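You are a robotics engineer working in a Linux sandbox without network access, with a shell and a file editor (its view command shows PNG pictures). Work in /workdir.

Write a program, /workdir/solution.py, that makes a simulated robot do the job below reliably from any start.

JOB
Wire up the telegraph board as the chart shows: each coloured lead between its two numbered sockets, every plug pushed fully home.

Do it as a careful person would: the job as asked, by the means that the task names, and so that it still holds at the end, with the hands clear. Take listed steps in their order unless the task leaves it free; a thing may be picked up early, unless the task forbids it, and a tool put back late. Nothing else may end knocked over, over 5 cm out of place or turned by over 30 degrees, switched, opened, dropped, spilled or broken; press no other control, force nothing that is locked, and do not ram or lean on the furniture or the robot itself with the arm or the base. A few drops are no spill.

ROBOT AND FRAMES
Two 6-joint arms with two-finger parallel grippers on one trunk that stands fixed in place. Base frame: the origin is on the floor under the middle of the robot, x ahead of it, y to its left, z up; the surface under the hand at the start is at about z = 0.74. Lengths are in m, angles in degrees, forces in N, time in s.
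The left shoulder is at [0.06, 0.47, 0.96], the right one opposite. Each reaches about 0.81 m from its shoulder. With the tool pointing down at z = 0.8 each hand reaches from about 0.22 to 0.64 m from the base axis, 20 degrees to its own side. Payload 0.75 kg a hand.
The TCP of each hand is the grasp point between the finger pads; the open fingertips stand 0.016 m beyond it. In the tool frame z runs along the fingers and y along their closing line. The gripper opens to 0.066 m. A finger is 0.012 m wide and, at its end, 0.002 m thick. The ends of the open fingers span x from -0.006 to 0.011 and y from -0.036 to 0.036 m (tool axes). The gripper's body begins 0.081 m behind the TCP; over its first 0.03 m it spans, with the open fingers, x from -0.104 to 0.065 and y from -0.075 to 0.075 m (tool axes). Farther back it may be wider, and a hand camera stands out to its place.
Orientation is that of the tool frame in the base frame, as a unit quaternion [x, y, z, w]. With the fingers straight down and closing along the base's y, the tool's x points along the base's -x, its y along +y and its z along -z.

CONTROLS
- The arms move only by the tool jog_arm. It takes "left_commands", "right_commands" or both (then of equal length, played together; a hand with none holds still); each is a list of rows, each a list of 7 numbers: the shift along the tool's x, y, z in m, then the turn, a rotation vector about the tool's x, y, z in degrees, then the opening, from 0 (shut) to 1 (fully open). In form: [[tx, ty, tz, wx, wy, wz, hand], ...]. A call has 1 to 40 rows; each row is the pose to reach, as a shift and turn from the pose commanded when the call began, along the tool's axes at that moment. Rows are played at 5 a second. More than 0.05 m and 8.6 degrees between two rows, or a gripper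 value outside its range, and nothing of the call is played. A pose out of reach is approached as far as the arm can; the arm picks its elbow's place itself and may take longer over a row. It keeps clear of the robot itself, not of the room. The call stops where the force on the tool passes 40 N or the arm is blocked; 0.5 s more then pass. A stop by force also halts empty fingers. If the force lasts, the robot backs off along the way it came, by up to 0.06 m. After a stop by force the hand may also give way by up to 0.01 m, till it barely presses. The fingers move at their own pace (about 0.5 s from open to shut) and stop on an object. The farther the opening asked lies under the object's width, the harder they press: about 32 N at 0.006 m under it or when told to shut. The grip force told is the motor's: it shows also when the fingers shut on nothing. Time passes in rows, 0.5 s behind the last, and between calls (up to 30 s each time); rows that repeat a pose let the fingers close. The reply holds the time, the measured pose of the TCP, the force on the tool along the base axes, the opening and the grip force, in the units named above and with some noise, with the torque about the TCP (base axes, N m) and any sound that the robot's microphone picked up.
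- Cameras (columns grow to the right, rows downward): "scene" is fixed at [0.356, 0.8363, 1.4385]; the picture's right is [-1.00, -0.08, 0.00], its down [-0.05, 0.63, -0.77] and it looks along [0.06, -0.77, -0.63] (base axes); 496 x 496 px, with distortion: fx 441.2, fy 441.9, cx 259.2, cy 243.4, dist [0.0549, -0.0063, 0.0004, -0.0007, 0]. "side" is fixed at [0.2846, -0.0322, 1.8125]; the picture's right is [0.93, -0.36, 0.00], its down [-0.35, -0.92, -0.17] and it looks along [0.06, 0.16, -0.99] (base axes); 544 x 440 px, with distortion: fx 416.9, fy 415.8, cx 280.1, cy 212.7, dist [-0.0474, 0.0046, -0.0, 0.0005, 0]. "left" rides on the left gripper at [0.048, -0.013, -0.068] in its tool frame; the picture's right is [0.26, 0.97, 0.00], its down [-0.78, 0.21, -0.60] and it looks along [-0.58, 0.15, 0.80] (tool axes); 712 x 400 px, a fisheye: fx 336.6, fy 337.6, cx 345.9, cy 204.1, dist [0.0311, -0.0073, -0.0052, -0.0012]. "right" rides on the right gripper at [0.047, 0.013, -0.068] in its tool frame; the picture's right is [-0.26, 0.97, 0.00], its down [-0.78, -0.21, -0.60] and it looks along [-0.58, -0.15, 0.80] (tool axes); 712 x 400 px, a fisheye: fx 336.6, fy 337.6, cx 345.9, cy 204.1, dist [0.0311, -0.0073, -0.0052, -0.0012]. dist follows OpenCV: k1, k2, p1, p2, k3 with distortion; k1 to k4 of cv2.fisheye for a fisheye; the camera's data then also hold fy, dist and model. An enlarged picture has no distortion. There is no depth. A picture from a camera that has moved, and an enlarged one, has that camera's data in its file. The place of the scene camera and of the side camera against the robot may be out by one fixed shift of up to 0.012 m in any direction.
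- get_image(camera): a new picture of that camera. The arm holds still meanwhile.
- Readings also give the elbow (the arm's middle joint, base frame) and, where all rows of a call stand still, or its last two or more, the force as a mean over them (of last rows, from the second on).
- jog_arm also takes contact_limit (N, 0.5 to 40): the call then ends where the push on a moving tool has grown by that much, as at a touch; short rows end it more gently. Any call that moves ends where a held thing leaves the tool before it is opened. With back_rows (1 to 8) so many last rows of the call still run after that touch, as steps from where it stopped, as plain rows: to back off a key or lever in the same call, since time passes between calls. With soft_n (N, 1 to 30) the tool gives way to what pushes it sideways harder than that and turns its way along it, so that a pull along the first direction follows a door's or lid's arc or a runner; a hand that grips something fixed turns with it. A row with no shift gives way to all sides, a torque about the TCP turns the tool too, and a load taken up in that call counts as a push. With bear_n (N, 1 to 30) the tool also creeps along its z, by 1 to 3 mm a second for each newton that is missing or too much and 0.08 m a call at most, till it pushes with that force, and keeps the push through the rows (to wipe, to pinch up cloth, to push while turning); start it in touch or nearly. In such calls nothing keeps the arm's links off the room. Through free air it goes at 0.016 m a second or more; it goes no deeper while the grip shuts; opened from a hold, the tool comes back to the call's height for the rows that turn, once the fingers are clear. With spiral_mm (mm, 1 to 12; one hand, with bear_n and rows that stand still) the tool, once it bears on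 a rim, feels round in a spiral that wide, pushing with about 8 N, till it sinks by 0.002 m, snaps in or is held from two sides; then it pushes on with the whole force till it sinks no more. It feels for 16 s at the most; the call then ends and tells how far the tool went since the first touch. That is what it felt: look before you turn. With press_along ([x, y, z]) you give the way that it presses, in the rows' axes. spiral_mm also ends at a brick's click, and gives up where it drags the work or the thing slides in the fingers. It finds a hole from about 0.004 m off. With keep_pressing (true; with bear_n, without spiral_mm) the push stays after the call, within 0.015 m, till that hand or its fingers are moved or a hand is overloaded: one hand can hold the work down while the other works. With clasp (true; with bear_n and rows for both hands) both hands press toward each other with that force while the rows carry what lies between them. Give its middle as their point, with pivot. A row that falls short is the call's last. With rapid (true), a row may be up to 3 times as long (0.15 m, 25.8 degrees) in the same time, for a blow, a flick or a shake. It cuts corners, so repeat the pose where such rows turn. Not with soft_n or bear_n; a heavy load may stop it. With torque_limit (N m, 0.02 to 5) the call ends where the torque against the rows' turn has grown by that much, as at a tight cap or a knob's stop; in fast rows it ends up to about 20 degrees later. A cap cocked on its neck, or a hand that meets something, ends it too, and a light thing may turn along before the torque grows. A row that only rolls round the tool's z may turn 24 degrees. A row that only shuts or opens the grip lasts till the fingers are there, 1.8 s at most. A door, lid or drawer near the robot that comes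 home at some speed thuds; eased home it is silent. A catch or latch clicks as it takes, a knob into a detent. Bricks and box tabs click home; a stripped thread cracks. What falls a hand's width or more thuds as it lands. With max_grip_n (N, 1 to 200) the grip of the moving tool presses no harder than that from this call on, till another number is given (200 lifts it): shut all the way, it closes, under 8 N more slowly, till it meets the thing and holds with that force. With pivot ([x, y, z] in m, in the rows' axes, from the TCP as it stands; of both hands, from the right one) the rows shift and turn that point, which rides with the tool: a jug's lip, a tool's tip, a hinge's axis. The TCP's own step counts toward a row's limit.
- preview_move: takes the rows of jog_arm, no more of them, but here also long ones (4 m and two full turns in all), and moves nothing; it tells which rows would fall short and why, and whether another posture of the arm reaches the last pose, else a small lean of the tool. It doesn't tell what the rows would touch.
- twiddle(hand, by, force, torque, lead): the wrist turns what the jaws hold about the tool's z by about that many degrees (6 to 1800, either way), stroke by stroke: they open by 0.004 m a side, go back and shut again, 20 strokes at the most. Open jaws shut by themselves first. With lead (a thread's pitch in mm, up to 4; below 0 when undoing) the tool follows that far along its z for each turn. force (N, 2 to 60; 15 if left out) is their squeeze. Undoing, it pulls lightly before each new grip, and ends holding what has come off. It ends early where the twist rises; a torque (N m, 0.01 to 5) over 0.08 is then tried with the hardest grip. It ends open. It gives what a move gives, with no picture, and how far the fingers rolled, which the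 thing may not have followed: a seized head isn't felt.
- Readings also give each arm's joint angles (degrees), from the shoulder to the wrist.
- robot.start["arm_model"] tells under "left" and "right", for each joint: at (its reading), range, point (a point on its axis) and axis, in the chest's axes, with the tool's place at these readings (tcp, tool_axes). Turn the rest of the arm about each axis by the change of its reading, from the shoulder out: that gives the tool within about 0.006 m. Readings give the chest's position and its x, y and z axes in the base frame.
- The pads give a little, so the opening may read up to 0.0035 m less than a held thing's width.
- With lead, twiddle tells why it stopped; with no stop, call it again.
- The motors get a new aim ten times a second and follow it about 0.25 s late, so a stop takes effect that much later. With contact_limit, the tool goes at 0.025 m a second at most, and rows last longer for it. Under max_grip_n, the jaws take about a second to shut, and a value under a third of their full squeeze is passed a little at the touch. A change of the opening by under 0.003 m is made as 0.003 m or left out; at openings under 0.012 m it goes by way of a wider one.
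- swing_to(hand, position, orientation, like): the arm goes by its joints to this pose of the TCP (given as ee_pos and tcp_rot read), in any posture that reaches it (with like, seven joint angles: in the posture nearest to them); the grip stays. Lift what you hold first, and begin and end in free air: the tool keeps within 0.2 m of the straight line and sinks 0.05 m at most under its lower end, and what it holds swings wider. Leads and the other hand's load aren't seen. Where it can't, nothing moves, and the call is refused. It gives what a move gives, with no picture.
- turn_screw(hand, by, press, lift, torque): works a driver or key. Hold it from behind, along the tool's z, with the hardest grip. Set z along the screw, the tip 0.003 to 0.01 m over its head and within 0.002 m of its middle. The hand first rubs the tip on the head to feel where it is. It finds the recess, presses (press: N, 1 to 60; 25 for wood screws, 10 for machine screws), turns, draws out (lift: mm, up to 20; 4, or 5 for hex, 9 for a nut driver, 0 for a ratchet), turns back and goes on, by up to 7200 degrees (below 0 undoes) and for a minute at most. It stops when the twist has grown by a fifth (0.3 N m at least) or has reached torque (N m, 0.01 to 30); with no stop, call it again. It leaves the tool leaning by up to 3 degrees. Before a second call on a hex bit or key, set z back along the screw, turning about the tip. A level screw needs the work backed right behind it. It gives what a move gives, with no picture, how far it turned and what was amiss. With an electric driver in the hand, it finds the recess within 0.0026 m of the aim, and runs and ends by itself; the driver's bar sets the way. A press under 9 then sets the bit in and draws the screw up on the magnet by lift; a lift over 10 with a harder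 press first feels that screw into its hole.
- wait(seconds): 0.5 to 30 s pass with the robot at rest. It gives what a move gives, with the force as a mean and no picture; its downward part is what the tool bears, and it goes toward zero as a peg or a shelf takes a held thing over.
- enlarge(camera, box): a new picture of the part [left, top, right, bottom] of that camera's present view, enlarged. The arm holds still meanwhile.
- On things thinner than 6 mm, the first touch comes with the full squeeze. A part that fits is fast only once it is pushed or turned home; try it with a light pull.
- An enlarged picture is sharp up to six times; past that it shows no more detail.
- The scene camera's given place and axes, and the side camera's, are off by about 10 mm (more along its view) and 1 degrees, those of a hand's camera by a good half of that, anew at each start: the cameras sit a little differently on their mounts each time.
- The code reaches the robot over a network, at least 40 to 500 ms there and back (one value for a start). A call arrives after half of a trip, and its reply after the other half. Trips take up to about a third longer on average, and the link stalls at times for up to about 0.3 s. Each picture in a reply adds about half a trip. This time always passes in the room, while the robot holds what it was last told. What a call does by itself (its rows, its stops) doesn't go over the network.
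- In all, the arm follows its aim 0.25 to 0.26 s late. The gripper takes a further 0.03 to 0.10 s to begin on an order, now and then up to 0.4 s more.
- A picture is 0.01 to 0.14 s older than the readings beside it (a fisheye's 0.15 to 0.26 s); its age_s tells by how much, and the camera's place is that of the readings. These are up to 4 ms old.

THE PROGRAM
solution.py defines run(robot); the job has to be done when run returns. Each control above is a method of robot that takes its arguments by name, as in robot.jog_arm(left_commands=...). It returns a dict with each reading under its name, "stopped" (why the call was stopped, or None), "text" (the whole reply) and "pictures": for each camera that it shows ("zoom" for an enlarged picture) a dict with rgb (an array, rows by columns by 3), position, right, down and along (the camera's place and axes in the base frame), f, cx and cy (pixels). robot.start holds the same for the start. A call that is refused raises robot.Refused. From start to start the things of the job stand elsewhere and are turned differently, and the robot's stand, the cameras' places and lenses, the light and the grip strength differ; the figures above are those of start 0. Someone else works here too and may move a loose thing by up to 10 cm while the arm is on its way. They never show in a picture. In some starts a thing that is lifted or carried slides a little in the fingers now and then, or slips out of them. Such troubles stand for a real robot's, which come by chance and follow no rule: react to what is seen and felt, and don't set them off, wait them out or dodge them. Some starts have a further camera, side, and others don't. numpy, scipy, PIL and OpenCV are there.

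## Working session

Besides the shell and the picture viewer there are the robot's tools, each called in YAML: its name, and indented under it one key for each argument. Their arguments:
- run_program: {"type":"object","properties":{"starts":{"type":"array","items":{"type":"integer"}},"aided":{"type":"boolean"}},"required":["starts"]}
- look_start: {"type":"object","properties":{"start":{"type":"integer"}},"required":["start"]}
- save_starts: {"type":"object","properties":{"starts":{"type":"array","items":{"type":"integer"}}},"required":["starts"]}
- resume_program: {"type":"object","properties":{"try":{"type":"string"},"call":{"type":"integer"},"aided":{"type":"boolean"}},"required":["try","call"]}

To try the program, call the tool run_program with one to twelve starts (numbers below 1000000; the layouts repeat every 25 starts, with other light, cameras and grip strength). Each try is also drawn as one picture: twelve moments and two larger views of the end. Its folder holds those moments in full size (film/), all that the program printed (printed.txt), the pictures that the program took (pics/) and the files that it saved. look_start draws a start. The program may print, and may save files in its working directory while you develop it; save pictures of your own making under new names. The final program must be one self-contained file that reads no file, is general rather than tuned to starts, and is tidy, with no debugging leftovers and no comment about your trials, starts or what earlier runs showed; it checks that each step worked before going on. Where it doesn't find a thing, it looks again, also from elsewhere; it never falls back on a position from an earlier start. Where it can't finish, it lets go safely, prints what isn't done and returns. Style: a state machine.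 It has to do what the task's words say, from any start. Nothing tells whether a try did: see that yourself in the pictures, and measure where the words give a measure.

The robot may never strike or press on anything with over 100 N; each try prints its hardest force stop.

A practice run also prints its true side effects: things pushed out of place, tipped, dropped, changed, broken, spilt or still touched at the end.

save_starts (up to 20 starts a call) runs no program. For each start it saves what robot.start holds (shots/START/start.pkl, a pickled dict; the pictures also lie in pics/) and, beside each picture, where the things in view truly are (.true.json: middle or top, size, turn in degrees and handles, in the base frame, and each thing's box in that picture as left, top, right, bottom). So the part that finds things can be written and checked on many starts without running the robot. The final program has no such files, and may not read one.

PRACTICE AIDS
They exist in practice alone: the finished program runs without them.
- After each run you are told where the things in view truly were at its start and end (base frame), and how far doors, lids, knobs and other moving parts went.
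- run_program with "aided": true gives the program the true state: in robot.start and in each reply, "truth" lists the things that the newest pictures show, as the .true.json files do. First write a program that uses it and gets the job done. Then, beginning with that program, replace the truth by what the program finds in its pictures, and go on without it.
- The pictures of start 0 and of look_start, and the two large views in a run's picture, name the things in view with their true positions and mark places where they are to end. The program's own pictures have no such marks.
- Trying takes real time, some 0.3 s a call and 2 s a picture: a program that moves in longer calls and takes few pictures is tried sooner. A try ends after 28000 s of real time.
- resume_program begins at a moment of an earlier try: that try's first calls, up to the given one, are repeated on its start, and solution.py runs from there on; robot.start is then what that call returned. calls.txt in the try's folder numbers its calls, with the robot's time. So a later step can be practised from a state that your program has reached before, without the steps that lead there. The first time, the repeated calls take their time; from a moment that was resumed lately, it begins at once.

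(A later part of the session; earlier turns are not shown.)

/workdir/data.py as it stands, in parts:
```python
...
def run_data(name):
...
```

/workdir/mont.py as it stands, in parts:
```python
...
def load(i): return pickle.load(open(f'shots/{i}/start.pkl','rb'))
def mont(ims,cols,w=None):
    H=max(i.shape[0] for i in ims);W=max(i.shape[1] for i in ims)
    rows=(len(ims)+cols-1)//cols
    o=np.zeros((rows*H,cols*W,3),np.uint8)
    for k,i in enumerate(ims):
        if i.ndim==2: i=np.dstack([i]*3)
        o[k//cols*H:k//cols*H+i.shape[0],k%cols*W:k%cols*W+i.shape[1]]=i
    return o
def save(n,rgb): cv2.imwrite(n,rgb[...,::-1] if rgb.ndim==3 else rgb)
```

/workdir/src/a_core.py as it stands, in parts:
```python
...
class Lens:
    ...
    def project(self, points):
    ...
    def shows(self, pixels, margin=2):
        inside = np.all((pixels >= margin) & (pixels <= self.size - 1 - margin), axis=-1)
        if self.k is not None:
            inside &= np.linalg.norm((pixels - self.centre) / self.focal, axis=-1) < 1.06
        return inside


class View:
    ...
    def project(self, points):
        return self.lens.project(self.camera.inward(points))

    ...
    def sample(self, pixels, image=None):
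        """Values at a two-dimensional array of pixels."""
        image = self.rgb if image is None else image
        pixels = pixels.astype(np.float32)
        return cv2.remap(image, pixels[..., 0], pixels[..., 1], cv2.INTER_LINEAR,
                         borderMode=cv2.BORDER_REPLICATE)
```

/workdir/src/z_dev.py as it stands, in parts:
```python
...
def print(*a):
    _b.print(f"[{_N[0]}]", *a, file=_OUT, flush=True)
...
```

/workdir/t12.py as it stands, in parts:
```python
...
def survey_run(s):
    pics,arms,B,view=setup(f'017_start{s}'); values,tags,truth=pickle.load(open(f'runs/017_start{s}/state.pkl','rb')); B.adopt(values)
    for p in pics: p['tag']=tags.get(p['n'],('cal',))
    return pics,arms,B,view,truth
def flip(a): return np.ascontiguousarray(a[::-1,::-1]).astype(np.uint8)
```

```bash
cd /workdir && cat src/y_dev.py src/x_exp.py src/z_dev.py mk.sh t12.py t14.py sheet.py data.py mont.py
```

```text
def plugs(link, colour):
    out = []
    for t in link.readings['truth']:
        if t['name'] == colour + ' plug': out.append((np.array(t['centre']), t['yaw'] + 90, t['tilt']))
    return out
def resume(robot, start, values):
    now = robot.start
    robot.start = _pk.load(open(f'/workdir/shots/{start}/start.pkl', 'rb'))
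    link = Link(robot); arms = [Arm(link, h) for h in HANDS]; B = Board(arms)
    link.readings.update(now)
    for a in arms: a.read_joints(); a.opening = 0.0 if a.reading("grasp_force") > 5 else min(1, a.width / FULL_OPENING)
    B.adopt(values)
    return link, arms, B
def rep(L, pad=None):
    r = L.link.readings
    print('   F', L.reading('ft_force'), 'T', L.reading('ft_torque'), 'w', L.width, L.reading('grasp_force'), 'q', np.degrees(L.q), 'lead', np.degrees(L.lead))
def brief(r):
    return ' | '.join(l for l in r['text'].split('\n') if not l.startswith(('right_', 'left_', 'chest', 't:', 'left joints', 'right joints')) or 'mean' in l)
def shift(L, v, **o):
    cmd = L.forward(L.q + L.lead); v = L.forward(L.q).R @ L.pose.R.T @ v
    r = L.link.call('jog_arm', **{L.hand + '_commands': [[*map(float, cmd.R.T @ v), 0, 0, 0, L.opening]]}, **o)
    L.read_joints(); L.lead = L.solve(cmd.shifted(v), L.q) - L.q
    if r['stopped']: L.lead = np.zeros(6)
    extra = [l for l in brief(r).split(' | ') if 'mean' not in l and l]
    if extra: print(extra)
    return r
def park(arm):
    arm.move(Pose([0.33, arm.side * 0.45, 1.0], attitude(0, 0)))
def calibrate(board, arm):
    s = arm.side
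    arm.set_fingers(FULL_OPENING)
    for p, R in (([0.32, 0.04 + 0.08 * s, 0.97], attitude(8 if s < 0 else 0, 35)), ([0.30, 0.04 + 0.08 * s, 1.0], attitude(10, 45))):
        arm.move(Pose(p, R), pause=2)
        n = board.note(arm.look()); print('first', n)
        if n: break
    board.fit()
    for x, y, z, h, t, l in ((0.37,0.10,0.90,-25,30,10),(0.44,0.06,0.83,20,35,0),(0.45,0.18,0.84,-30,12,-15),(0.36,0.22,0.86,-5,30,15),
                             (0.44,0.30,0.84,-40,22,0),(0.45,0.27,0.86,15,20,15),(0.40,0.15,0.95,-60,15,0),(0.40,0.12,0.88,45,20,-10)):
        if s < 0: y = y - 0.04
        arm.move(Pose([x, s * y, z], attitude(s * h, t, s * l)), pause=2)
        n = board.note(arm.look(), 0.02); print(n, board.fit())
    print(board.values[:4], np.degrees(arm.offsets), arm.mount.p)
def vantage(arm, target, distance):
    for tilt in (-15, -5, 5, 15, 25, 35):
        for h in (0, -20, -40, -60):
            R = attitude(h * arm.side, tilt)
            eye = arm.mount.p + distance * unit(np.array([FINGER_MIDDLE, 0, FINGER_END]) - arm.mount.p)
            pose = Pose(target - R @ eye, R)
            if arm.ease(pose) > 0.3 and (pose.outward([-0.104, 0, -0.081])[2] > 0.9): return pose
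    raise Trouble('no vantage')
TAGS = {}
def tag(*a): TAGS[_N[0]] = a
def run(robot):
    link = Link(robot); arms = L, R = [Arm(link, h) for h in HANDS]; B = Board(arms)
    truth = {(t['name'], tuple(t['centre'])): t for t in robot.start['truth'] if 'plug' in t['name']}
    rng = np.random.default_rng(int(abs(L.reading('ee_pos')[0]) * 1e4))
    def close_ups(arm):
        for t in link.readings['truth']:
            if 'plug' in t['name']: truth[t['name'], tuple(t['centre'])] = t
        mine = [t for t in truth.values() if t['centre'][1] * arm.side > -0.02]
        mine.sort(key=lambda t: rng.random() - ('white' in t['name']))
        for t in mine[:2]:
            c = np.array(t['centre']); h = t['yaw'] + 90
            arm.set_fingers(FULL_OPENING)
            arm.move(vantage(arm, c, 0.19), pause=2); arm.look(); tag('look', t); arm.look_closely(c, 0.09); tag('lookzoom', t)
            Rg = attitude(h, 28); g = Pose(c - Rg @ [FINGER_MIDDLE, 0, 0.0128] + 0.025 * UP, Rg)
            if arm.ease(g) > 0.1 and c[0] < 0.49:
                arm.opening = 0.45; arm.move(g.shifted(0.04 * UP), g, pause=2); arm.look_closely(c, 0.06); tag('pre', t)
                arm.move(g.shifted(0.08 * UP))
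    park(L); calibrate(B, R)
    for y in (0.0, -0.14, -0.28):
        R.move(vantage(R, np.array([0.43, y, 0.746]), 0.28), pause=2); R.look(); tag('survey', y)
    close_ups(R)
    park(R); calibrate(B, L)
    L.move(Pose([0.38, 0.17, 1.0], attitude(0, 55)), pause=2); L.look(); tag('chart', 0)
    L.move(Pose([0.46, 0.17, 1.02], attitude(0, 40)), pause=2); L.look(); tag('chart', 1)
    for y in (0.42, 0.28, 0.14):
        L.move(vantage(L, np.array([0.43, y, 0.746]), 0.28), pause=2); L.look(); tag('survey', y)
    close_ups(L)
    _pk.dump((B.values, TAGS, list(truth.values())), open('state.pkl', 'wb'))


# ================= development harness (not part of the final program)
import pickle as _pk, builtins as _b, time as _time, traceback as _tb, os as _os
_LOG = []; _PICS = {}; _OUT = open("out.txt", "w"); _N = [0]; _LINK = [None]
np.set_printoptions(precision=4, suppress=True, linewidth=200)
def print(*a):
    _b.print(f"[{_N[0]}]", *a, file=_OUT, flush=True)
_call = Link.call
def _logged(self, name, **k):
    _LINK[0] = self
    r = _call(self, name, **k); _N[0] += 1
    _LOG.append((_N[0], name, k, {a: b for a, b in self.readings.items() if a not in ("pictures", "arm_model")}))
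    for c, p in r["pictures"].items():
        _PICS[_N[0]] = dict({a: b for a, b in p.items() if a != "rgb"}, cam=k.get("camera"), box=k.get("box"))
    return r
Link.call = _logged
_run = run
def run(robot):
    t = _time.process_time()
    try:
        _run(robot)
    except Exception:
        print(_tb.format_exc()); _b.print(_tb.format_exc()[-1200:])
    finally:
        print("cpu", _time.process_time() - t)
        _pk.dump((_LOG, _PICS, {a: b for a, b in robot.start.items() if a != "pictures"}), open("log.pkl", "wb"))
cd /workdir; cat src/[a-w]_*.py src/y_dev.py $1 src/z_dev.py > solution.py
import sys,time,glob
exec(''.join(open(f).read() for f in sorted(glob.glob('src/[a-w]_*.py'))))
from data import *
np.set_printoptions(precision=2,suppress=True,linewidth=170)
class Fake: pass
def setup(name):
    log,pics,start=run_data(name); S=int(name.split('start')[1])
    r=Fake(); r.start=load(S); link=Link(r); arms=[Arm(link,h) for h in HANDS]; B=Board(arms)
    def view(p):
        arm=arms[HANDS.index(p['cam'])]; link.readings.update(p['st']); arm.read_joints(); return View(arm,p)
    return pics,arms,B,view
def survey_run(s):
    pics,arms,B,view=setup(f'017_start{s}'); values,tags,truth=pickle.load(open(f'runs/017_start{s}/state.pkl','rb')); B.adopt(values)
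    for p in pics: p['tag']=tags.get(p['n'],('cal',))
    return pics,arms,B,view,truth
def flip(a): return np.ascontiguousarray(a[::-1,::-1]).astype(np.uint8)
from t12 import *
D=[d for d in pickle.load(open('v/fing.pkl','rb'))]
L=[]
for s,hand,lv,mp,mR,im,sv,w in D:
    lens=Lens.__new__(Lens); lens.__dict__.update(lv)
    bg=np.median(im[20:150,250:450]); dark=np.percentile(im[200:,:],15); 
    big=cv2.resize(im.astype(np.float32),None,fx=4,fy=4,interpolation=cv2.INTER_CUBIC)
    m=(big<0.62*bg).astype(np.uint8)
    sd=(cv2.distanceTransform(1-m,cv2.DIST_L2,5)-cv2.distanceTransform(m,cv2.DIST_L2,5))/4
    L.append((s,hand,lens,Pose(mp,mR),cv2.GaussianBlur(sd,(0,0),1),im))
# polyline: far-inner up, B, A, A', near outer up   (x, y beyond the pad, z) mm
P0=np.array([[-11,0,-25],[-1.4,0,15],[9,0,15.5],[9,2,15.5],[16,14,-15]],float)
def pts(P):
    out=[]
    for sg,p in zip((-1,1),P):
        p=(p+[0,33,0])*[1,sg,1]/1000
        for a,b,n in ((0,1,14),(1,2,8),(3,4,14)):
            t=np.linspace(0.12,0.9,n)[:,None]; out.append(p[a]+t*(p[b]-p[a]))
    return np.concatenate(out)
def res1(l,P,v):
    s,hand,lens,M,sd,im=l
    M2=Pose(M.p+v[:3]/1000,spin(np.radians(v[3:]))@M.R)
    px=lens.project(M2.inward(pts(P))); 
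    return ndimage.map_coordinates(sd,(px[:,::-1].T+0.5)*4-0.5,order=1,mode='nearest'),px
def split(x,sym):
    n=15 if sym else 30
    P=P0+x[:n].reshape(-1,5,3); P=np.broadcast_to(P,(2,5,3)); return P,x[n:].reshape(-1,6)
SP=np.array([[3,0.3,0.01],[2,0.01,2],[2,0.01,2],[2,0.5,0.5],[5,5,0.01]])
for sym in (1,):
    n=15 if sym else 30
    def f(x):
        P,V=split(x,sym)
        return np.concatenate([res1(l,P,v)[0]/0.3 for l,v in zip(L,V)]+[(V/np.array([[1.5,1.5,1.5,.4,.4,.4] if l[:2]!=(9,"left") else [20,20,20,1,1,1] for l in L])).ravel(),(x[:n].reshape(-1,5,3)/SP).ravel()])
    x=np.zeros(n+6*len(L))
    x=least_squares(f,x,loss='soft_l1',f_scale=2,diff_step=None,max_nfev=40,jac='3-point',x_scale=1).x
    P,V=split(x,sym); print(P)
    for l,v in zip(L,V): r=res1(l,P,v)[0]; print(l[0],l[1],v,np.sqrt((r**2).mean()).round(2), 'tip shift', (np.cross(np.radians(v[3:]),[0.004,0,0.015]-l[3].p)*1000+v[:3]))
ims=[]
for l,v in list(zip(L,V))[:4]:
    im=np.dstack([cv2.resize(l[5],None,fx=2,fy=2)]*3).astype(np.uint8)
    for p in res1(l,P,v)[1]: cv2.circle(im,tuple(((p+0.5)*2).astype(int)),2,(255,0,0),-1)
    ims.append(flip(im[200:700,350:1150]))
save('v/s.png',mont(ims,2))
from scipy.spatial import ConvexHull
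from scipy.optimize import minimize
P=P[0]; S=[]
for l,v in zip(L,V):
    s,hand,lens,M,sd,im=l; M2=Pose(M.p+v[:3]/1000,spin(np.radians(v[3:]))@M.R)
    g=np.stack(np.meshgrid(np.arange(0,712,4),np.arange(0,400,4)),-1); ok=lens.shows(g,0)
    m=sd[2::16,2::16]<0; m=m|~ok
    lab,n=ndimage.label(~m); keep=lab==lab[10,89]
    S.append((M2,(lens.rays(g)@M2.R.T)[ok],~keep[ok],0.066,g[ok],im))
def parts(k):
    xk,zk,rk,yi,yo,xb,zb,yb,xc,yc,yo25,xn25=k
    tip=[(x,y,15.0) for x in(P[1,0],P[2,0]) for y in(0,2)]
    mid=[(xb,yb,-55),(xb,yc,-55),(xn25,yb,zb),(xn25,yo25,zb)]
    kn=[(xk+rk*np.cos(a),y,zk+rk*np.sin(a)) for a in np.radians(range(0,360,30)) for y in(yi,yo)]
    car=[(x,y,z) for x in(xb,xc) for y in(yb,40) for z in(-52,-75)]
    return [np.array(tip+mid),np.array(kn),np.array(car)]
def mask(k,M,rays,w):
    out=np.full(len(rays),1.0)
    for sg in(-1,1):
        for p in parts(k):
            e=ConvexHull(np.r_[[[0,0,0]],(p/1000+[0,w/2,0])*[1,sg,1]-M.p]).equations; n=e[np.abs(e[:,3])<1e-9,:3]
            if len(n): out=np.minimum(out,(rays@n.T).max(1))
    return out
def cost(k): return np.concatenate([ (1/(1+np.exp(np.clip(mask(k,M,r,w)/0.004,-30,30)))-m) for M,r,m,w,*_ in S[::2]+S[1:2]])
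k0=np.array([19,-50,8,5,27,-23,-45,5.2,14,27,25,21.])
k=least_squares(lambda k:np.r_[cost(k),(k-k0)/2],k0,diff_step=1e-3,max_nfev=15).x; print(k,(cost(k)**2).sum())
ims=[]
for M,r,m,w,g,im in S[:6]:
    im=np.dstack([im]*3).astype(np.uint8)
    for p in g[(np.abs(mask(k,M,r,w))<0.006)]: cv2.circle(im,tuple(p),1,(255,0,0),-1)
    ims.append(flip(im))
save('v/s.png',mont(ims,2))

pics,arms,B,view=setup('015_start1'); B.adopt(pickle.load(open('runs/009_start1/values.pkl','rb')))
ims=ims[:2]
for p in pics[3:4]+pics[-2:-1]:
    v=view(p); g=np.stack(np.meshgrid(np.arange(0,712,2),np.arange(0,712,2)),-1).reshape(-1,2); im=p['rgb'].copy()
    for q in g[np.abs(mask(k,arms[0].mount.shifted([0,0,-0.0008]),v.lens.rays(g)@arms[0].mount.R.T,v.width))<0.0008]: cv2.circle(im,tuple(q),1,(0,255,0),-1)
    ims.append(flip(im))
save('v/s.png',mont(ims,2))
import sys,glob,cv2,os
from mont import *
def sheet(files,cols,out,scale=1.0,flip=True):
    ims=[]
    for f in files:
        im=cv2.imread(f)[...,::-1].copy()
        if flip and 'scene' not in f and 'side' not in f: im=im[::-1,::-1].copy()
        if scale!=1: im=cv2.resize(im,None,fx=scale,fy=scale,interpolation=cv2.INTER_AREA)
        cv2.putText(im,os.path.basename(f)[:-4],(5,20),0,0.6,(255,0,255),2); ims.append(im)
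    save(out,mont(ims,cols))
if __name__=='__main__':
    run=glob.glob(f'runs/{sys.argv[1]}*')[0]
    cols=int(sys.argv[2]); sc=float(sys.argv[3])
    files=[]
    for a in sys.argv[4:]:
        if a.isdigit(): files+=glob.glob(f'{run}/pics/{int(a):03d}_*.png')
        elif '-' in a and a.replace('-','').isdigit():
            lo,hi=map(int,a.split('-'))
            for k in range(lo,hi+1): files+=glob.glob(f'{run}/pics/{k:03d}_*.png')
        else: files+=sorted(glob.glob(f'{run}/pics/{a}.png'))
    sheet(files,cols,'v/s.png',sc)
import pickle,glob,json,cv2,numpy as np,os
from mont import *
def run_data(name):
    d=glob.glob(f'runs/{name}*')[0]
    log,pics,start=pickle.load(open(d+'/log.pkl','rb'))
    files=[f for f in sorted(glob.glob(d+'/pics/*.png'),key=lambda f:int(os.path.basename(f).split('_')[0])) if not os.path.basename(f).startswith('000')]
    st={n:s for n,_,_,s in log}
    out=[]
    files=files[-len(pics):]
    for (n,p),f in zip(sorted(pics.items()),files):
        p=dict(p); p['file']=f; p['n']=n; p['st']=st[n]; p['rgb']=cv2.imread(f)[...,::-1].copy(); out.append(p)
    return log,out,start
import pickle,cv2,numpy as np,sys
def load(i): return pickle.load(open(f'shots/{i}/start.pkl','rb'))
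def mont(ims,cols,w=None):
    H=max(i.shape[0] for i in ims);W=max(i.shape[1] for i in ims)
    rows=(len(ims)+cols-1)//cols
    o=np.zeros((rows*H,cols*W,3),np.uint8)
    for k,i in enumerate(ims):
        if i.ndim==2: i=np.dstack([i]*3)
        o[k//cols*H:k//cols*H+i.shape[0],k%cols*W:k%cols*W+i.shape[1]]=i
    return o
def save(n,rgb): cv2.imwrite(n,rgb[...,::-1] if rgb.ndim==3 else rgb)
```

```bash
cd /workdir && cat > t16.py <<'E'
from t12 import *
ims=[]
for s in (0,3,8):
    pics,arms,B,view,truth=survey_run(s)
    print(s,[(p['n'],p['tag'][0]) for p in pics])
    for p in pics:
        if p['tag'][0]=='survey' and p['tag'][1] in(0.28,0.0): ims.append(flip(p['rgb']))
save('v/s.png',mont(ims,2))
E
python3 t16.py; ls shots | tr '\n' ' '; nproc; free -g
```

```text
0 [(4, 'cal'), (6, 'cal'), (8, 'cal'), (10, 'cal'), (12, 'cal'), (14, 'cal'), (16, 'cal'), (18, 'cal'), (20, 'cal'), (22, 'survey'), (24, 'survey'), (26, 'survey'), (29, 'look'), (30, 'lookzoom'), (32, 'pre'), (36, 'look'), (37, 'lookzoom'), (39, 'pre'), (44, 'cal'), (46, 'cal'), (48, 'cal'), (50, 'cal'), (52, 'cal'), (54, 'cal'), (56, 'cal'), (58, 'cal'), (60, 'cal'), (62, 'chart'), (64, 'chart'), (66, 'survey'), (68, 'survey'), (70, 'survey'), (73, 'look'), (74, 'lookzoom'), (76, 'pre'), (80, 'look'), (81, 'lookzoom'), (83, 'pre')]
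3 [(4, 'cal'), (6, 'cal'), (8, 'cal'), (10, 'cal'), (12, 'cal'), (14, 'cal'), (16, 'cal'), (18, 'cal'), (20, 'cal'), (22, 'survey'), (24, 'survey'), (26, 'survey'), (29, 'look'), (30, 'lookzoom'), (32, 'pre'), (36, 'look'), (37, 'lookzoom'), (39, 'pre'), (44, 'cal'), (46, 'cal'), (48, 'cal'), (50, 'cal'), (52, 'cal'), (54, 'cal'), (56, 'cal'), (58, 'cal'), (60, 'cal'), (62, 'chart'), (64, 'chart'), (66, 'survey'), (68, 'survey'), (70, 'survey'), (73, 'look'), (74, 'lookzoom'), (76, 'pre'), (80, 'look'), (81, 'lookzoom'), (83, 'pre')]
8 [(4, 'cal'), (6, 'cal'), (8, 'cal'), (10, 'cal'), (12, 'cal'), (14, 'cal'), (16, 'cal'), (18, 'cal'), (20, 'cal'), (22, 'survey'), (24, 'survey'), (26, 'survey'), (29, 'look'), (30, 'lookzoom'), (32, 'pre'), (36, 'look'), (37, 'lookzoom'), (41, 'cal'), (43, 'cal'), (45, 'cal'), (47, 'cal'), (49, 'cal'), (51, 'cal'), (53, 'cal'), (55, 'cal'), (57, 'cal'), (59, 'chart'), (61, 'chart'), (63, 'survey'), (65, 'survey'), (67, 'survey'), (70, 'look'), (71, 'lookzoom'), (74, 'look'), (75, 'lookzoom'), (77, 'pre')]
0 1 10 11 12 13 14 15 16 17 18 19 2 20 21 22 23 24 25 26 27 28 29 3 30 31 32 33 34 35 36 37 38 39 4 5 6 7 8 9 2
               total        used        free      shared  buff/cache   available
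Mem:               3           0           3           0           0           3
Swap:              0           0           0
```

View /workdir/v/s.png

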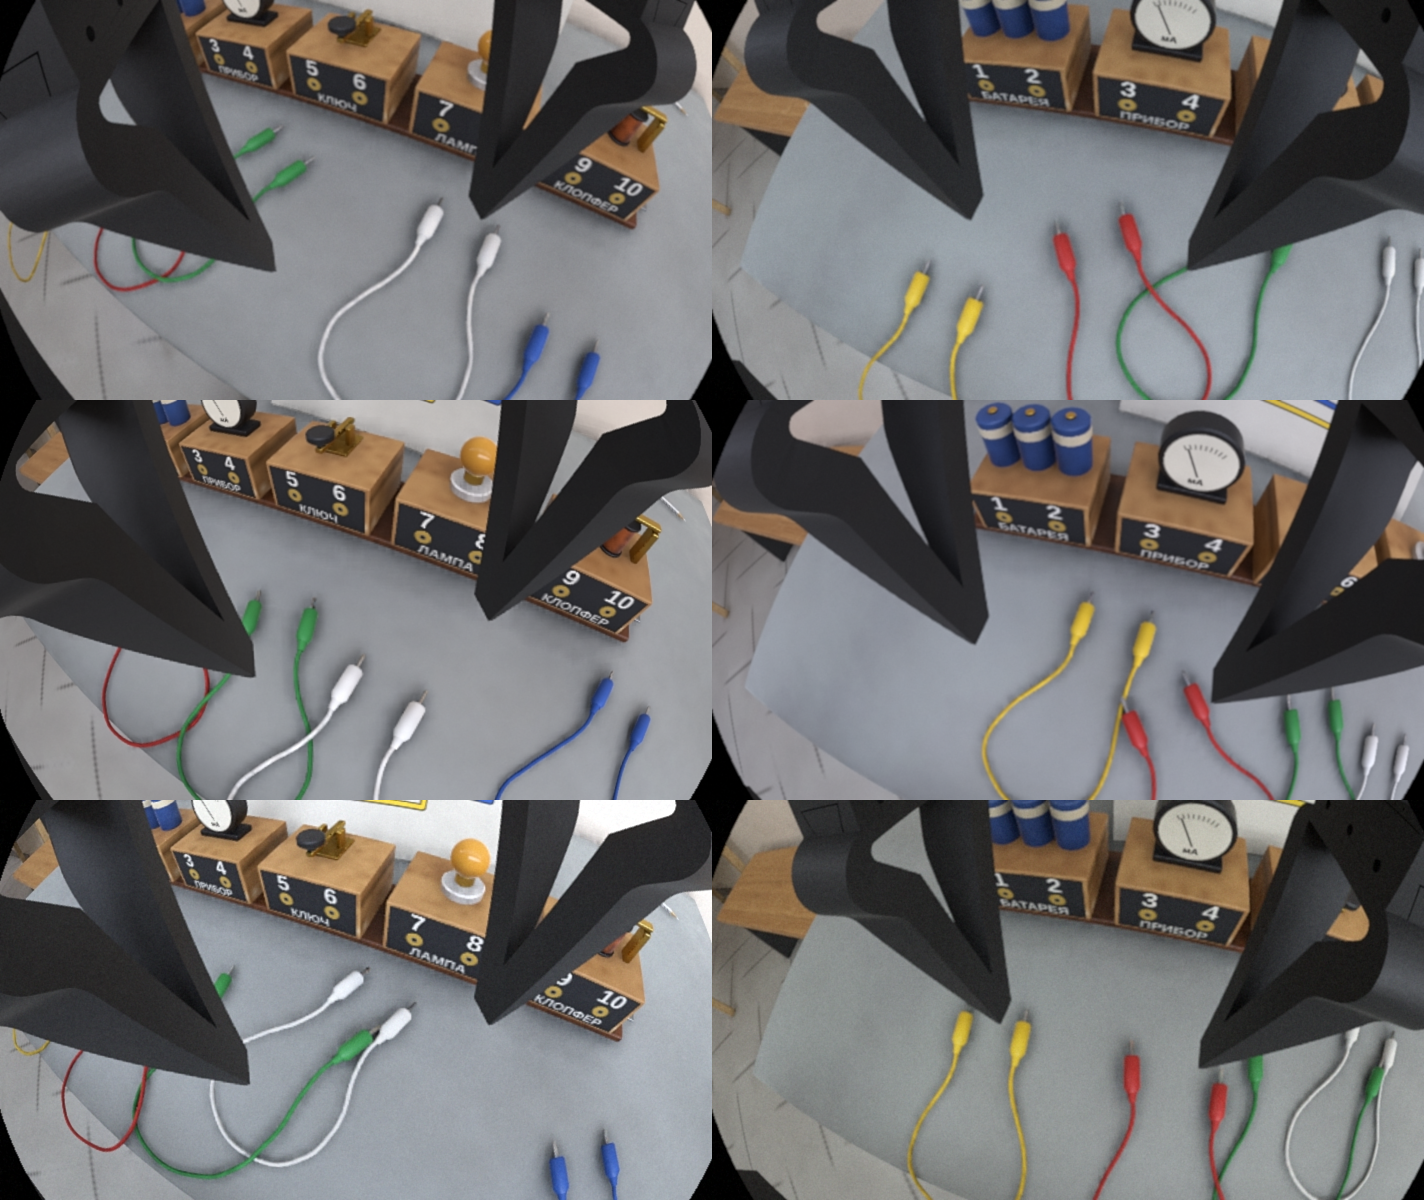

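View /workdir/start0/pics/000_scene.png

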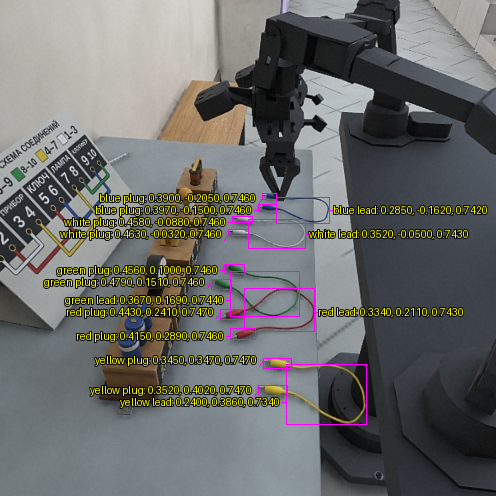

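```bash
cd /workdir && ls runs/015_start1/pics runs/010_start1/pics; python3 sheet.py 015_start1 3 0.65 '0*_zoom' '00[1-9]_left' '0[1-9]*_left'; cat runs/015_start1/out.txt | cut -c1-220 | head -60; cat runs/015_start1/calls.txt | tail -30 | cut -c1-200
```

```text
runs/010_start1/pics:
054_left.json
054_left.png
055_left.json
055_left.png
059_zoom.json
059_zoom.png
066_zoom.json
066_zoom.png
068_zoom.json
068_zoom.png
070_left.json
070_left.png
073_left.json
073_left.png
074_zoom.json
074_zoom.png
075_scene.json
075_scene.png

runs/015_start1/pics:
077_scene.json
077_scene.png
089_zoom.json
089_zoom.png
094_zoom.json
094_zoom.png
098_zoom.json
098_zoom.png
102_zoom.json
102_zoom.png
107_zoom.json
107_zoom.png
111_zoom.json
111_zoom.png
116_zoom.json
116_zoom.png
120_zoom.json
120_zoom.png
121_zoom.json
121_zoom.png
123_zoom.json
123_zoom.png
125_zoom.json
125_zoom.png
[1] tip [-17.571   -0.4739  -1.9634] F [-7.9  7.1  1.1] lead [-0.0056 -0.0066  0.4     0.      0.      0.    ] rot [ 0.2225  0.4071 -0.0152]
[2] tip [-15.365   -0.5676  -1.4546] F [-7.6  6.6  1.3] lead [-0.0148 -0.1441  0.5157  0.0076  0.018  -0.0195] rot [ 0.2195  0.4046 -0.0214]
[3] tip [-13.4565   1.0456  -1.0426] F [-8.1  6.7  1. ] lead [ 0.0873 -0.0247  0.1684  0.0529  0.2623 -0.0099] rot [ 0.2176  0.398  -0.0227]
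[4] tip [-11.4544  -0.7562  -0.6389] F [-7.4  7.8  1.6] lead [-0.0018 -0.1842  0.4361  0.0387  0.1352 -0.0578] rot [ 0.2142  0.4001 -0.0324]
[5] tip [-9.6494 -0.6018  0.2714] F [-8.2  7.4  1.4] lead [-0.0281 -0.1197  0.4178  0.0142  0.1005  0.0581] rot [ 0.231   0.3964 -0.1507]
[6] tip [-7.942  -0.5932 -0.1221] F [-7.4  6.9  2.4] lead [-0.0772 -0.1443  0.4097  0.0342  0.1178 -0.0098] rot [ 0.2293  0.3938 -0.1537]
[7] tip [-5.6353 -0.1845  0.3884] F [-7.6  6.5  1.6] lead [-0.047  -0.1288  0.4689  0.0026  0.0559  0.0578] rot [ 0.2265  0.39   -0.1592]
[8] tip [-3.2262  0.0793 -0.4041] F [-8.2  6.6  1.9] lead [-0.0116 -0.236   0.5539  0.0135  0.071  -0.0346] rot [ 0.205   0.3871 -0.05  ]
[9] tip [-1.6239 -0.2711  0.8042] F [-7.8  8.6  1.4] lead [-0.0515 -0.0999  0.4922 -0.0144  0.0055  0.077 ] rot [ 0.2216  0.3851 -0.1699]
[10] tip [0.9835 0.4914 0.914 ] F [-7.8  7.   1.7] lead [ 0.0343 -0.0614  0.54   -0.0469 -0.0682  0.0869] rot [ 0.1995  0.3812 -0.0621]
[11] (array([0.518, 0.127, 0.778]), 0.0, 89)
[12] tip [2.1919 0.3495 0.1204] F [-8.2  7.   0.8] lead [ 0.0004  0.0586  0.2463 -0.0051  0.1031  0.0985] rot [ 0.2181  0.3781 -0.1762]
[13] tip [ 2.7566 -0.8279 -0.0429] F [-9.1  7.2  1.1] lead [-0.1845  0.0432  0.2956  0.0064 -0.139  -0.0546] rot [ 0.3289  0.4948 -0.1646]
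[14] tip [ 4.3339 -0.9792 -0.3941] F [-10.2   8.    2. ] lead [-0.2221 -0.04    0.4178 -0.1474 -0.2526  0.1322] rot [ 0.3439  0.6227 -0.2813]
[15] (array([0.521, 0.126, 0.777]), 0.0, 89)
[16] tip [ 5.2086 -1.1351 -0.4442] F [-11.7   8.5   2.3] lead [-0.341  -0.0497  0.4078 -0.213  -0.3537 -0.0538] rot [ 0.3227  0.7354 -0.1735]
[17] tip [ 6.377  -0.8039 -0.4011] F [-10.    8.    2.3] lead [-0.4319 -0.0839  0.4586 -0.2139 -0.5538 -0.1154] rot [ 0.4333  0.8474 -0.1603]
[18] tip [ 8.5946 -1.0783 -0.6796] F [-11.6   9.1   1.9] lead [-0.4306 -0.1878  0.5454 -0.3158 -0.4357  0.0407] rot [ 0.3378  0.8414 -0.2963]
[19] (array([0.526, 0.126, 0.777]), 0.0, 88)
[20] tip [ 9.2692 -0.9338 -0.7296] F [-13.1   8.9   2.4] lead [-0.5426 -0.1519  0.4079 -0.3583 -0.4578 -0.1739] rot [ 0.3169  0.9537 -0.1872]
[21] tip [ 9.7908 -0.9894 -0.684 ] F [-12.2   7.8   2.9] lead [-0.7377 -0.028   0.0323 -0.0657 -0.2543 -0.3619] rot [ 0.4685  0.8406 -0.3941]
[22] tip [10.4397 -0.8021 -0.5824] F [-14.5  10.7   2.9] lead [-0.8047  0.018  -0.0544 -0.261  -0.3799 -0.3068] rot [ 0.4664  1.0635 -0.4   ]
[23] (array([0.527, 0.126, 0.777]), 0.0, 88)
[24] tip [11.0777 -1.0323 -0.896 ] F [-17.6  12.1   2.8] lead [-0.9401 -0.0809  0.0715 -0.3438 -0.6906 -0.4682] rot [ 0.5576  1.2914 -0.276 ]
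[25] tip [12.521  -0.8945 -0.7017] F [-19.2  12.9   3.9] lead [-0.9599 -0.1887  0.2876 -0.5823 -0.9749 -0.4261] rot [ 0.5328  1.5336 -0.1705]
[26] tip [12.7583 -0.8745 -0.8134] F [-19.5  13.4   4.1] lead [-1.0975 -0.1734  0.2128 -0.6503 -1.1898 -0.5081] rot [ 0.6439  1.76   -0.1579]
[27] (array([0.529, 0.126, 0.777]), 0.0, 88)
[28] ['heard: snap']
[28] tip [14.5944 -0.9577 -1.0521] F [-19.   12.4   4.6] lead [-1.1627 -0.2115  0.0904 -0.5092 -0.9512 -0.4709] rot [ 0.6816  1.6427 -0.3855]
[29] tip [14.7312 -0.9378 -1.1642] F [-22.   13.8   4.8] lead [-1.3089 -0.2025 -0.0165 -0.5637 -1.1319 -0.5782] rot [ 0.7929  1.8693 -0.3727]
[30] tip [15.2629 -1.219  -1.1829] F [-25.   15.3   5.4] lead [-1.4451 -0.2963  0.0918 -0.66   -1.4289 -0.6285] rot [ 0.901   2.114  -0.3607]
[31] (array([0.532, 0.126, 0.777]), 0.0, 88)
[32] tip [15.3372 -1.2745 -1.2314] F [-24.8  15.6   5.3] lead [-1.5981 -0.1851 -0.2583 -0.6812 -1.3024 -0.7016] rot [ 0.9197  2.225  -0.4757]
[33] tip [15.3752 -1.3517 -1.3397] F [-27.1  16.4   5. ] lead [-1.7558 -0.1715 -0.3987 -0.7465 -1.431  -0.5949] rot [ 1.07    2.4491 -0.688 ]
[34] tip [15.4123 -1.3793 -1.6502] F [-29.5  16.8   6.3] lead [-1.9212 -0.1972 -0.5175 -0.791  -1.5591 -0.6255] rot [ 1.2011  2.6747 -0.7874]
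[35] (array([0.532, 0.126, 0.776]), 0.0, 88)
[36] tip [15.4766 -1.4001 -1.71  ] F [-29.2  16.3   4.4] lead [-2.112  -0.1698 -0.7634 -0.7109 -1.5457 -0.7724] rot [ 1.3326  2.7879 -0.885 ]
[37] tip [15.4864 -1.42   -1.9679] F [-31.4  17.4   4.7] lead [-2.2208 -0.2167 -0.8341 -0.9701 -1.7049 -0.749 ] rot [ 1.328   3.1423 -0.8899]
[38] tip [15.6633 -1.5106 -2.4797] F [-32.9  19.2   5. ] lead [-2.3354 -0.4454 -0.603  -1.2325 -2.1339 -0.6853] rot [ 1.4387  3.5947 -0.8822]
[39] (array([0.532, 0.126, 0.776]), 0.0, 89)
[40] (array([0.532, 0.126, 0.776]), 0.0, 89)
[41]    F [5.0, -10.7, -1.0] T [0.22, 0.08, 0.27] w 0.0265 0.0 q [ 40.5203  49.8369  65.4503 -15.9432  52.2196  46.1121] lead [-1.7826 -1.4202  1.1899 -0.7354 -0.4611 -0.5908]
[42] (array([0.532, 0.126, 0.776]), 0.0, 90)
[44] [(array([0.434, 0.285, 0.746]), 43.0, 90), (array([0.532, 0.126, 0.776]), 0.0, 90)]
[44] cpu 0.6636269140000001
75 107.7 s enlarge
76 108.5 s jog_arm
77 109.3 s jog_arm
78 110.1 s jog_arm
79 110.2 s enlarge
80 111.1 s jog_arm
81 111.9 s jog_arm
82 112.7 s jog_arm
83 112.7 s enlarge
84 113.6 s jog_arm
85 114.4 s jog_arm
86 115.2 s jog_arm
87 115.3 s enlarge
88 116.1 s jog_arm
89 116.9 s jog_arm
90 117.7 s jog_arm
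91 117.8 s enlarge
92 118.6 s jog_arm
93 119.4 s jog_arm
94 120.2 s jog_arm
95 120.3 s enlarge
96 121.1 s jog_arm
97 121.9 s jog_arm
98 122.7 s jog_arm
99 122.8 s enlarge
100 123.0 s enlarge
101 124.3 s jog_arm
102 124.4 s enlarge
103 125.9 s jog_arm
104 126.0 s enlarge
```

View /workdir/v/s.png

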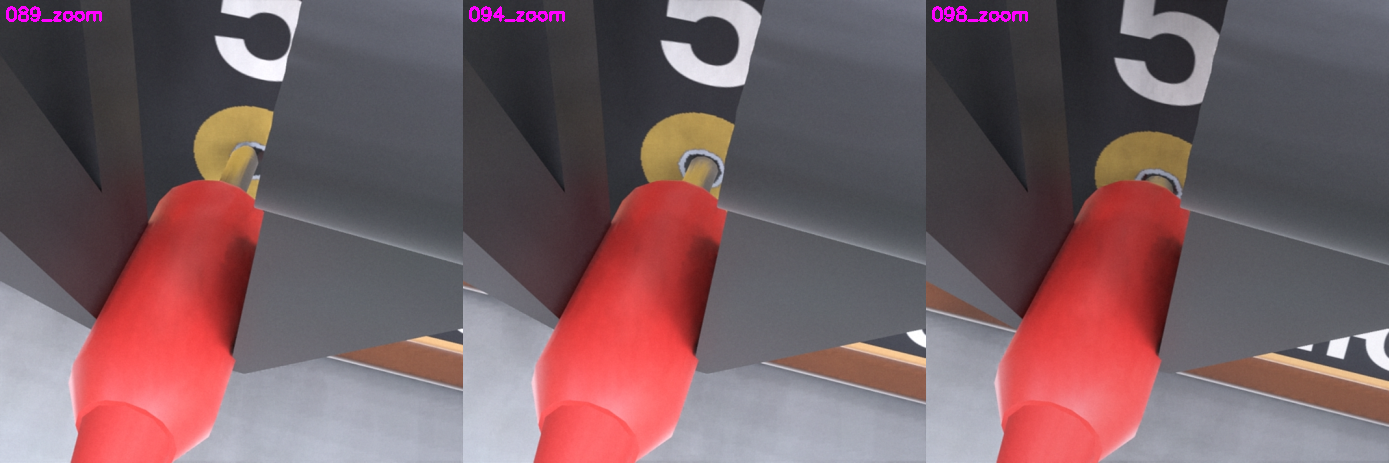

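```bash
cd /workdir && cat > t16.py <<'E'
from t12 import *
ims=[]
for s in (0,3,8):
    pics,arms,B,view,truth=survey_run(s)
    for p in pics:
        if p['tag'][0]=='chart': ims.append(flip(p['rgb']))
save('v/s.png',mont(ims,2))
for a in arms: print(np.degrees(a.limits).T, a.mount.p, a.nominal_mount.p)
import json
for s in range(0,25):
    T=json.load(open(glob.glob(f'shots/{s}/**/*scene*.true.json',recursive=True)[0]))
    if s==0: print(str(T)[:900])
    things=T if isinstance(T,list) else T.get('things')
    print(s,[(t['name'],t.get('centre'),t.get('yaw')) for t in things if 'plug' not in t['name'] and 'lead' not in t['name']])
E
python3 t16.py
```

```text
[[-175. -104.    2. -175. -105. -175.]
 [ 175.   70.  178.  175.  126.  175.]] [ 0.06 -0.01 -0.08] [ 0.05 -0.01 -0.07]
[[-175. -104.    2. -175. -105. -175.]
 [ 175.   70.  178.  175.  126.  175.]] [ 0.05  0.01 -0.06] [ 0.05  0.01 -0.07]
{'time_s': 0.0, 'things': [{'name': 'red lead', 'centre': [0.334, 0.211, 0.743], 'corners': [[0.391, 0.275, 0.746], [0.273, 0.227, 0.742], [0.317, 0.151, 0.742], [0.418, 0.228, 0.747]], 'top_z': 0.747, 'box': [244, 288, 314, 331]}, {'name': 'red plug', 'centre': [0.415, 0.289, 0.746], 'size': [0.013, 0.013, 0.044], 'yaw': -61.0, 'tilt': 90, 'foot_top_z': [0.74, 0.753], 'box': [230, 328, 255, 339]}, {'name': 'red plug', 'centre': [0.443, 0.241, 0.747], 'size': [0.013, 0.013, 0.044], 'yaw': -62.0, 'tilt': 89, 'foot_top_z': [0.74, 0.753], 'box': [220, 309, 244, 319]}, {'name': 'blue lead', 'centre': [0.285, -0.162, 0.742], 'corners': [[0.246, -0.112, 0.741], [0.234, -0.201, 0.74], [0.362, -0.201, 0.746], [0.37, -0.146, 0.746]], 'top_z': 0.746, 'box': [276, 197, 329, 223]}, {'name': 'blue plug', 'centre': [0.397, -0.15, 0.746], 'size': [0.013, 0.013, 0.044], 'yaw': -98.0, 'tilt':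 90, 'foot_t
0 []
1 []
2 []
3 []
4 []
5 []
6 []
7 []
8 []
9 []
10 []
11 []
12 []
13 []
14 []
15 []
16 []
17 []
18 []
19 []
20 [('wiring chart', [0.767, 0.14, 0.873], -92.0)]
21 []
22 []
23 []
24 []
```

View /workdir/v/s.png

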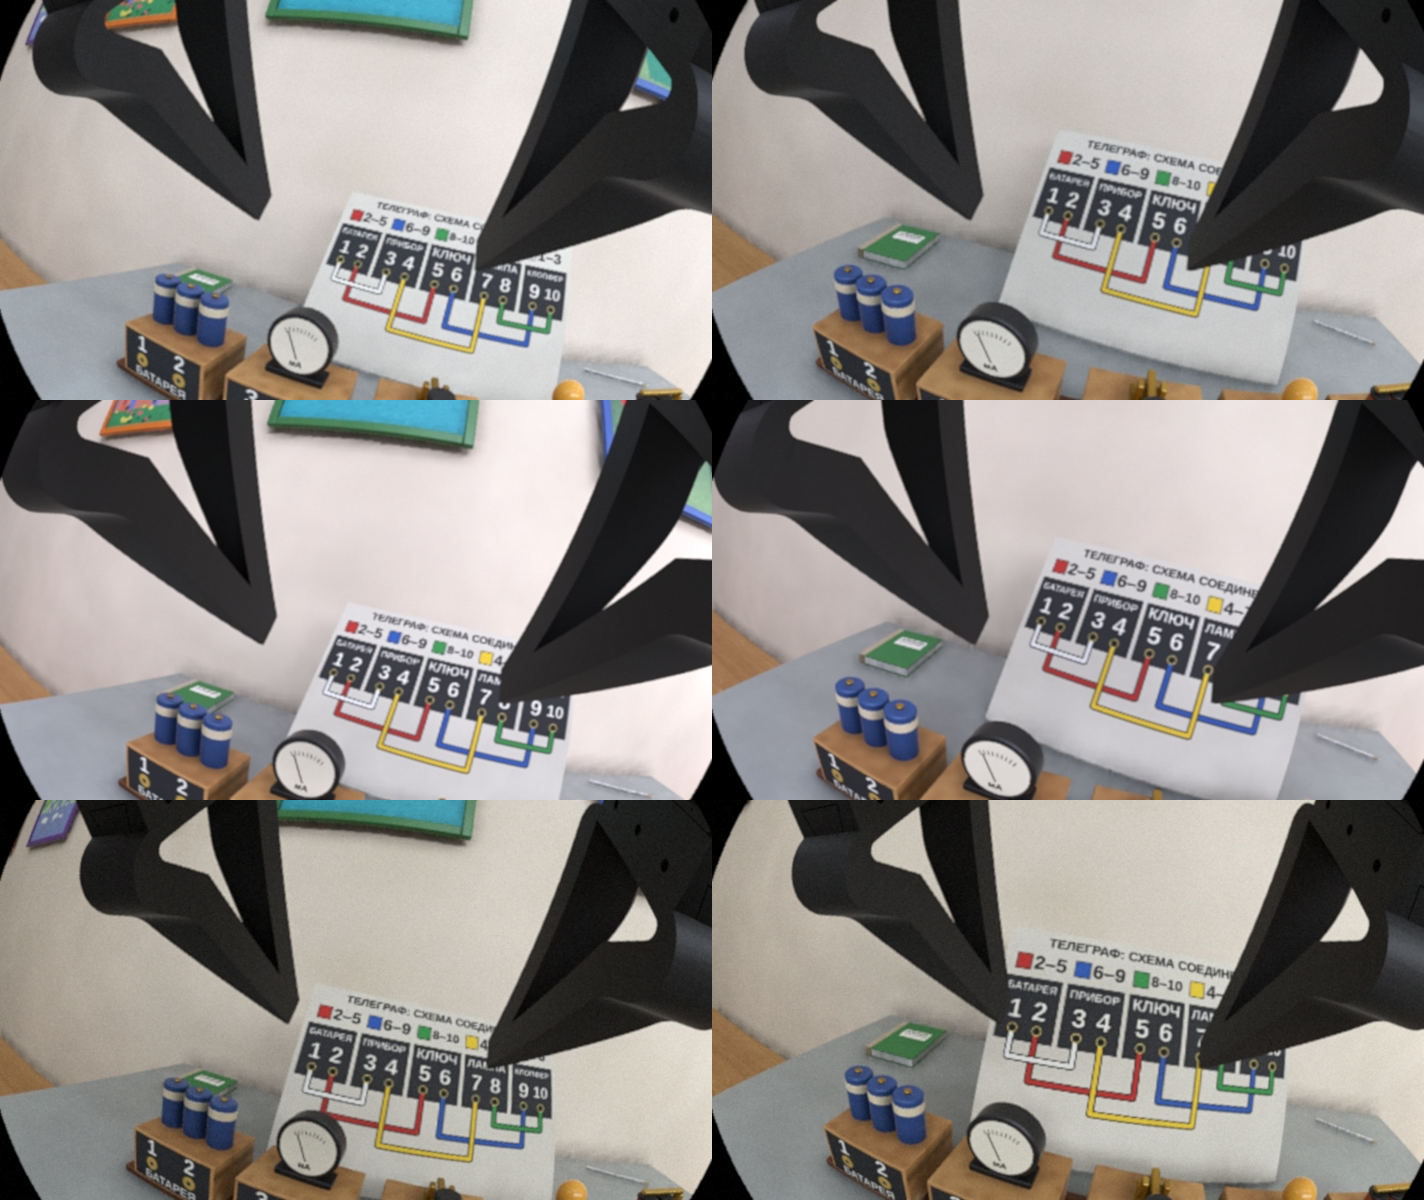

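```bash
cd /workdir && cat > t16.py <<'E'
from t12 import *
import json
log,pics,start=run_data('015_start1')
print([ (k,v) for k,v in log[27][3].items() if k not in('truth',)])
ims=[]
for s in (0,3,8,2,5,9):
    pics,arms,B,view,truth=survey_run(s)
    acc=np.zeros((330,760,3)); n=np.zeros((330,760))
    X,Y=np.meshgrid(0.55-np.arange(330)*0.001,0.47-np.arange(760)*0.001,indexing='ij')
    best=np.full(X.shape,9.)
    for p in pics:
        if p['tag'][0] in('survey','look','lookzoom') and not(s==9 and p['cam']=='left'):
            v=view(p); P=np.stack([X,Y,0*X+B.table+0.003],-1); px=v.project(P); im=v.sample(px)
            ok=v.lens.shows(px)&(cv2.erode((im.max(-1)>75).astype(np.uint8),np.ones((7,7)))>0)
            d=np.linalg.norm(P-v.camera.p,axis=-1)/v.lens.focal[0]
            ok&=d<best; best[ok]=d[ok]; acc[ok]=im[ok]
    ims.append(acc.astype(np.uint8))
save('v/s.png',mont(ims,2))
E
python3 t16.py
```

```text
[('stopped', None), ('text', "t: 116.1\nleft_ee_pos: [0.5276, 0.126, 0.7896]\nleft_tcp_rot: [0.02, 0.987, 0.017, 0.159]\nleft_ft_force: [-19.0, 12.4, 4.6]\nleft_ft_torque: [0.0, -0.21, 0.04]\nleft_width: 0.0118\nleft_grasp_force: 32.9\nleft_joint angles: [40.8, 49.1, 0.0, 67.0, -16.6, 52.1, 47.4]\nleft_elbow: [0.261, 0.2959, 1.1109]\nright_ee_pos: [0.3247, -0.4572, 1.0019]\nright_tcp_rot: [0.019, 1.0, -0.017, -0.002]\nright_ft_force: [1.7, 0.8, -4.0]\nright_ft_torque: [-0.04, -0.06, -0.03]\nright_width: 0.066\nright_grasp_force: 0.1\nright_joint angles: [4.2, -16.2, 0.0, 118.4, -2.0, 78.4, 6.8]\nright_elbow: [0.0341, -0.4719, 1.2651]\nleft joints allow a turn about the tool's z of: [220.0, -120.0]\nchest position: [-0.0004, -0.0001, 0.9601]\nchest axes: [[1.0, 0.0, 0.0003], [0.0, 1.0, -0.0001], [-0.0003, 0.0001, 1.0]]\nheard: snap"), ('t', 116.1), ('left_ee_pos',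 [0.5276, 0.126, 0.7896]), ('left_tcp_rot', [0.02, 0.987, 0.017, 0.159]), ('left_ft_force', [-19.0, 12.4, 4.6]), ('left_ft_torque', [0.0, -0.21, 0.04]), ('left_width', 0.0118), ('left_grasp_force', 32.9), ('left_joint angles', [40.8, 49.1, 0.0, 67.0, -16.6, 52.1, 47.4]), ('left_elbow', [0.261, 0.2959, 1.1109]), ('right_ee_pos', [0.3247, -0.4572, 1.0019]), ('right_tcp_rot', [0.019, 1.0, -0.017, -0.002]), ('right_ft_force', [1.7, 0.8, -4.0]), ('right_ft_torque', [-0.04, -0.06, -0.03]), ('right_width', 0.066), ('right_grasp_force', 0.1), ('right_joint angles', [4.2, -16.2, 0.0, 118.4, -2.0, 78.4, 6.8]), ('right_elbow', [0.0341, -0.4719, 1.2651]), ('chest position', [-0.0004, -0.0001, 0.9601]), ('chest axes', [[1.0, 0.0, 0.0003], [0.0, 1.0, -0.0001], [-0.0003, 0.0001, 1.0]]), ('taken', ''), ("left joints allow a turn about the tool's z of", [220.0, -120.0]), ('4.20 times; it has an f, cx and cy of its own', ''), ('heard', 'snap')]
```

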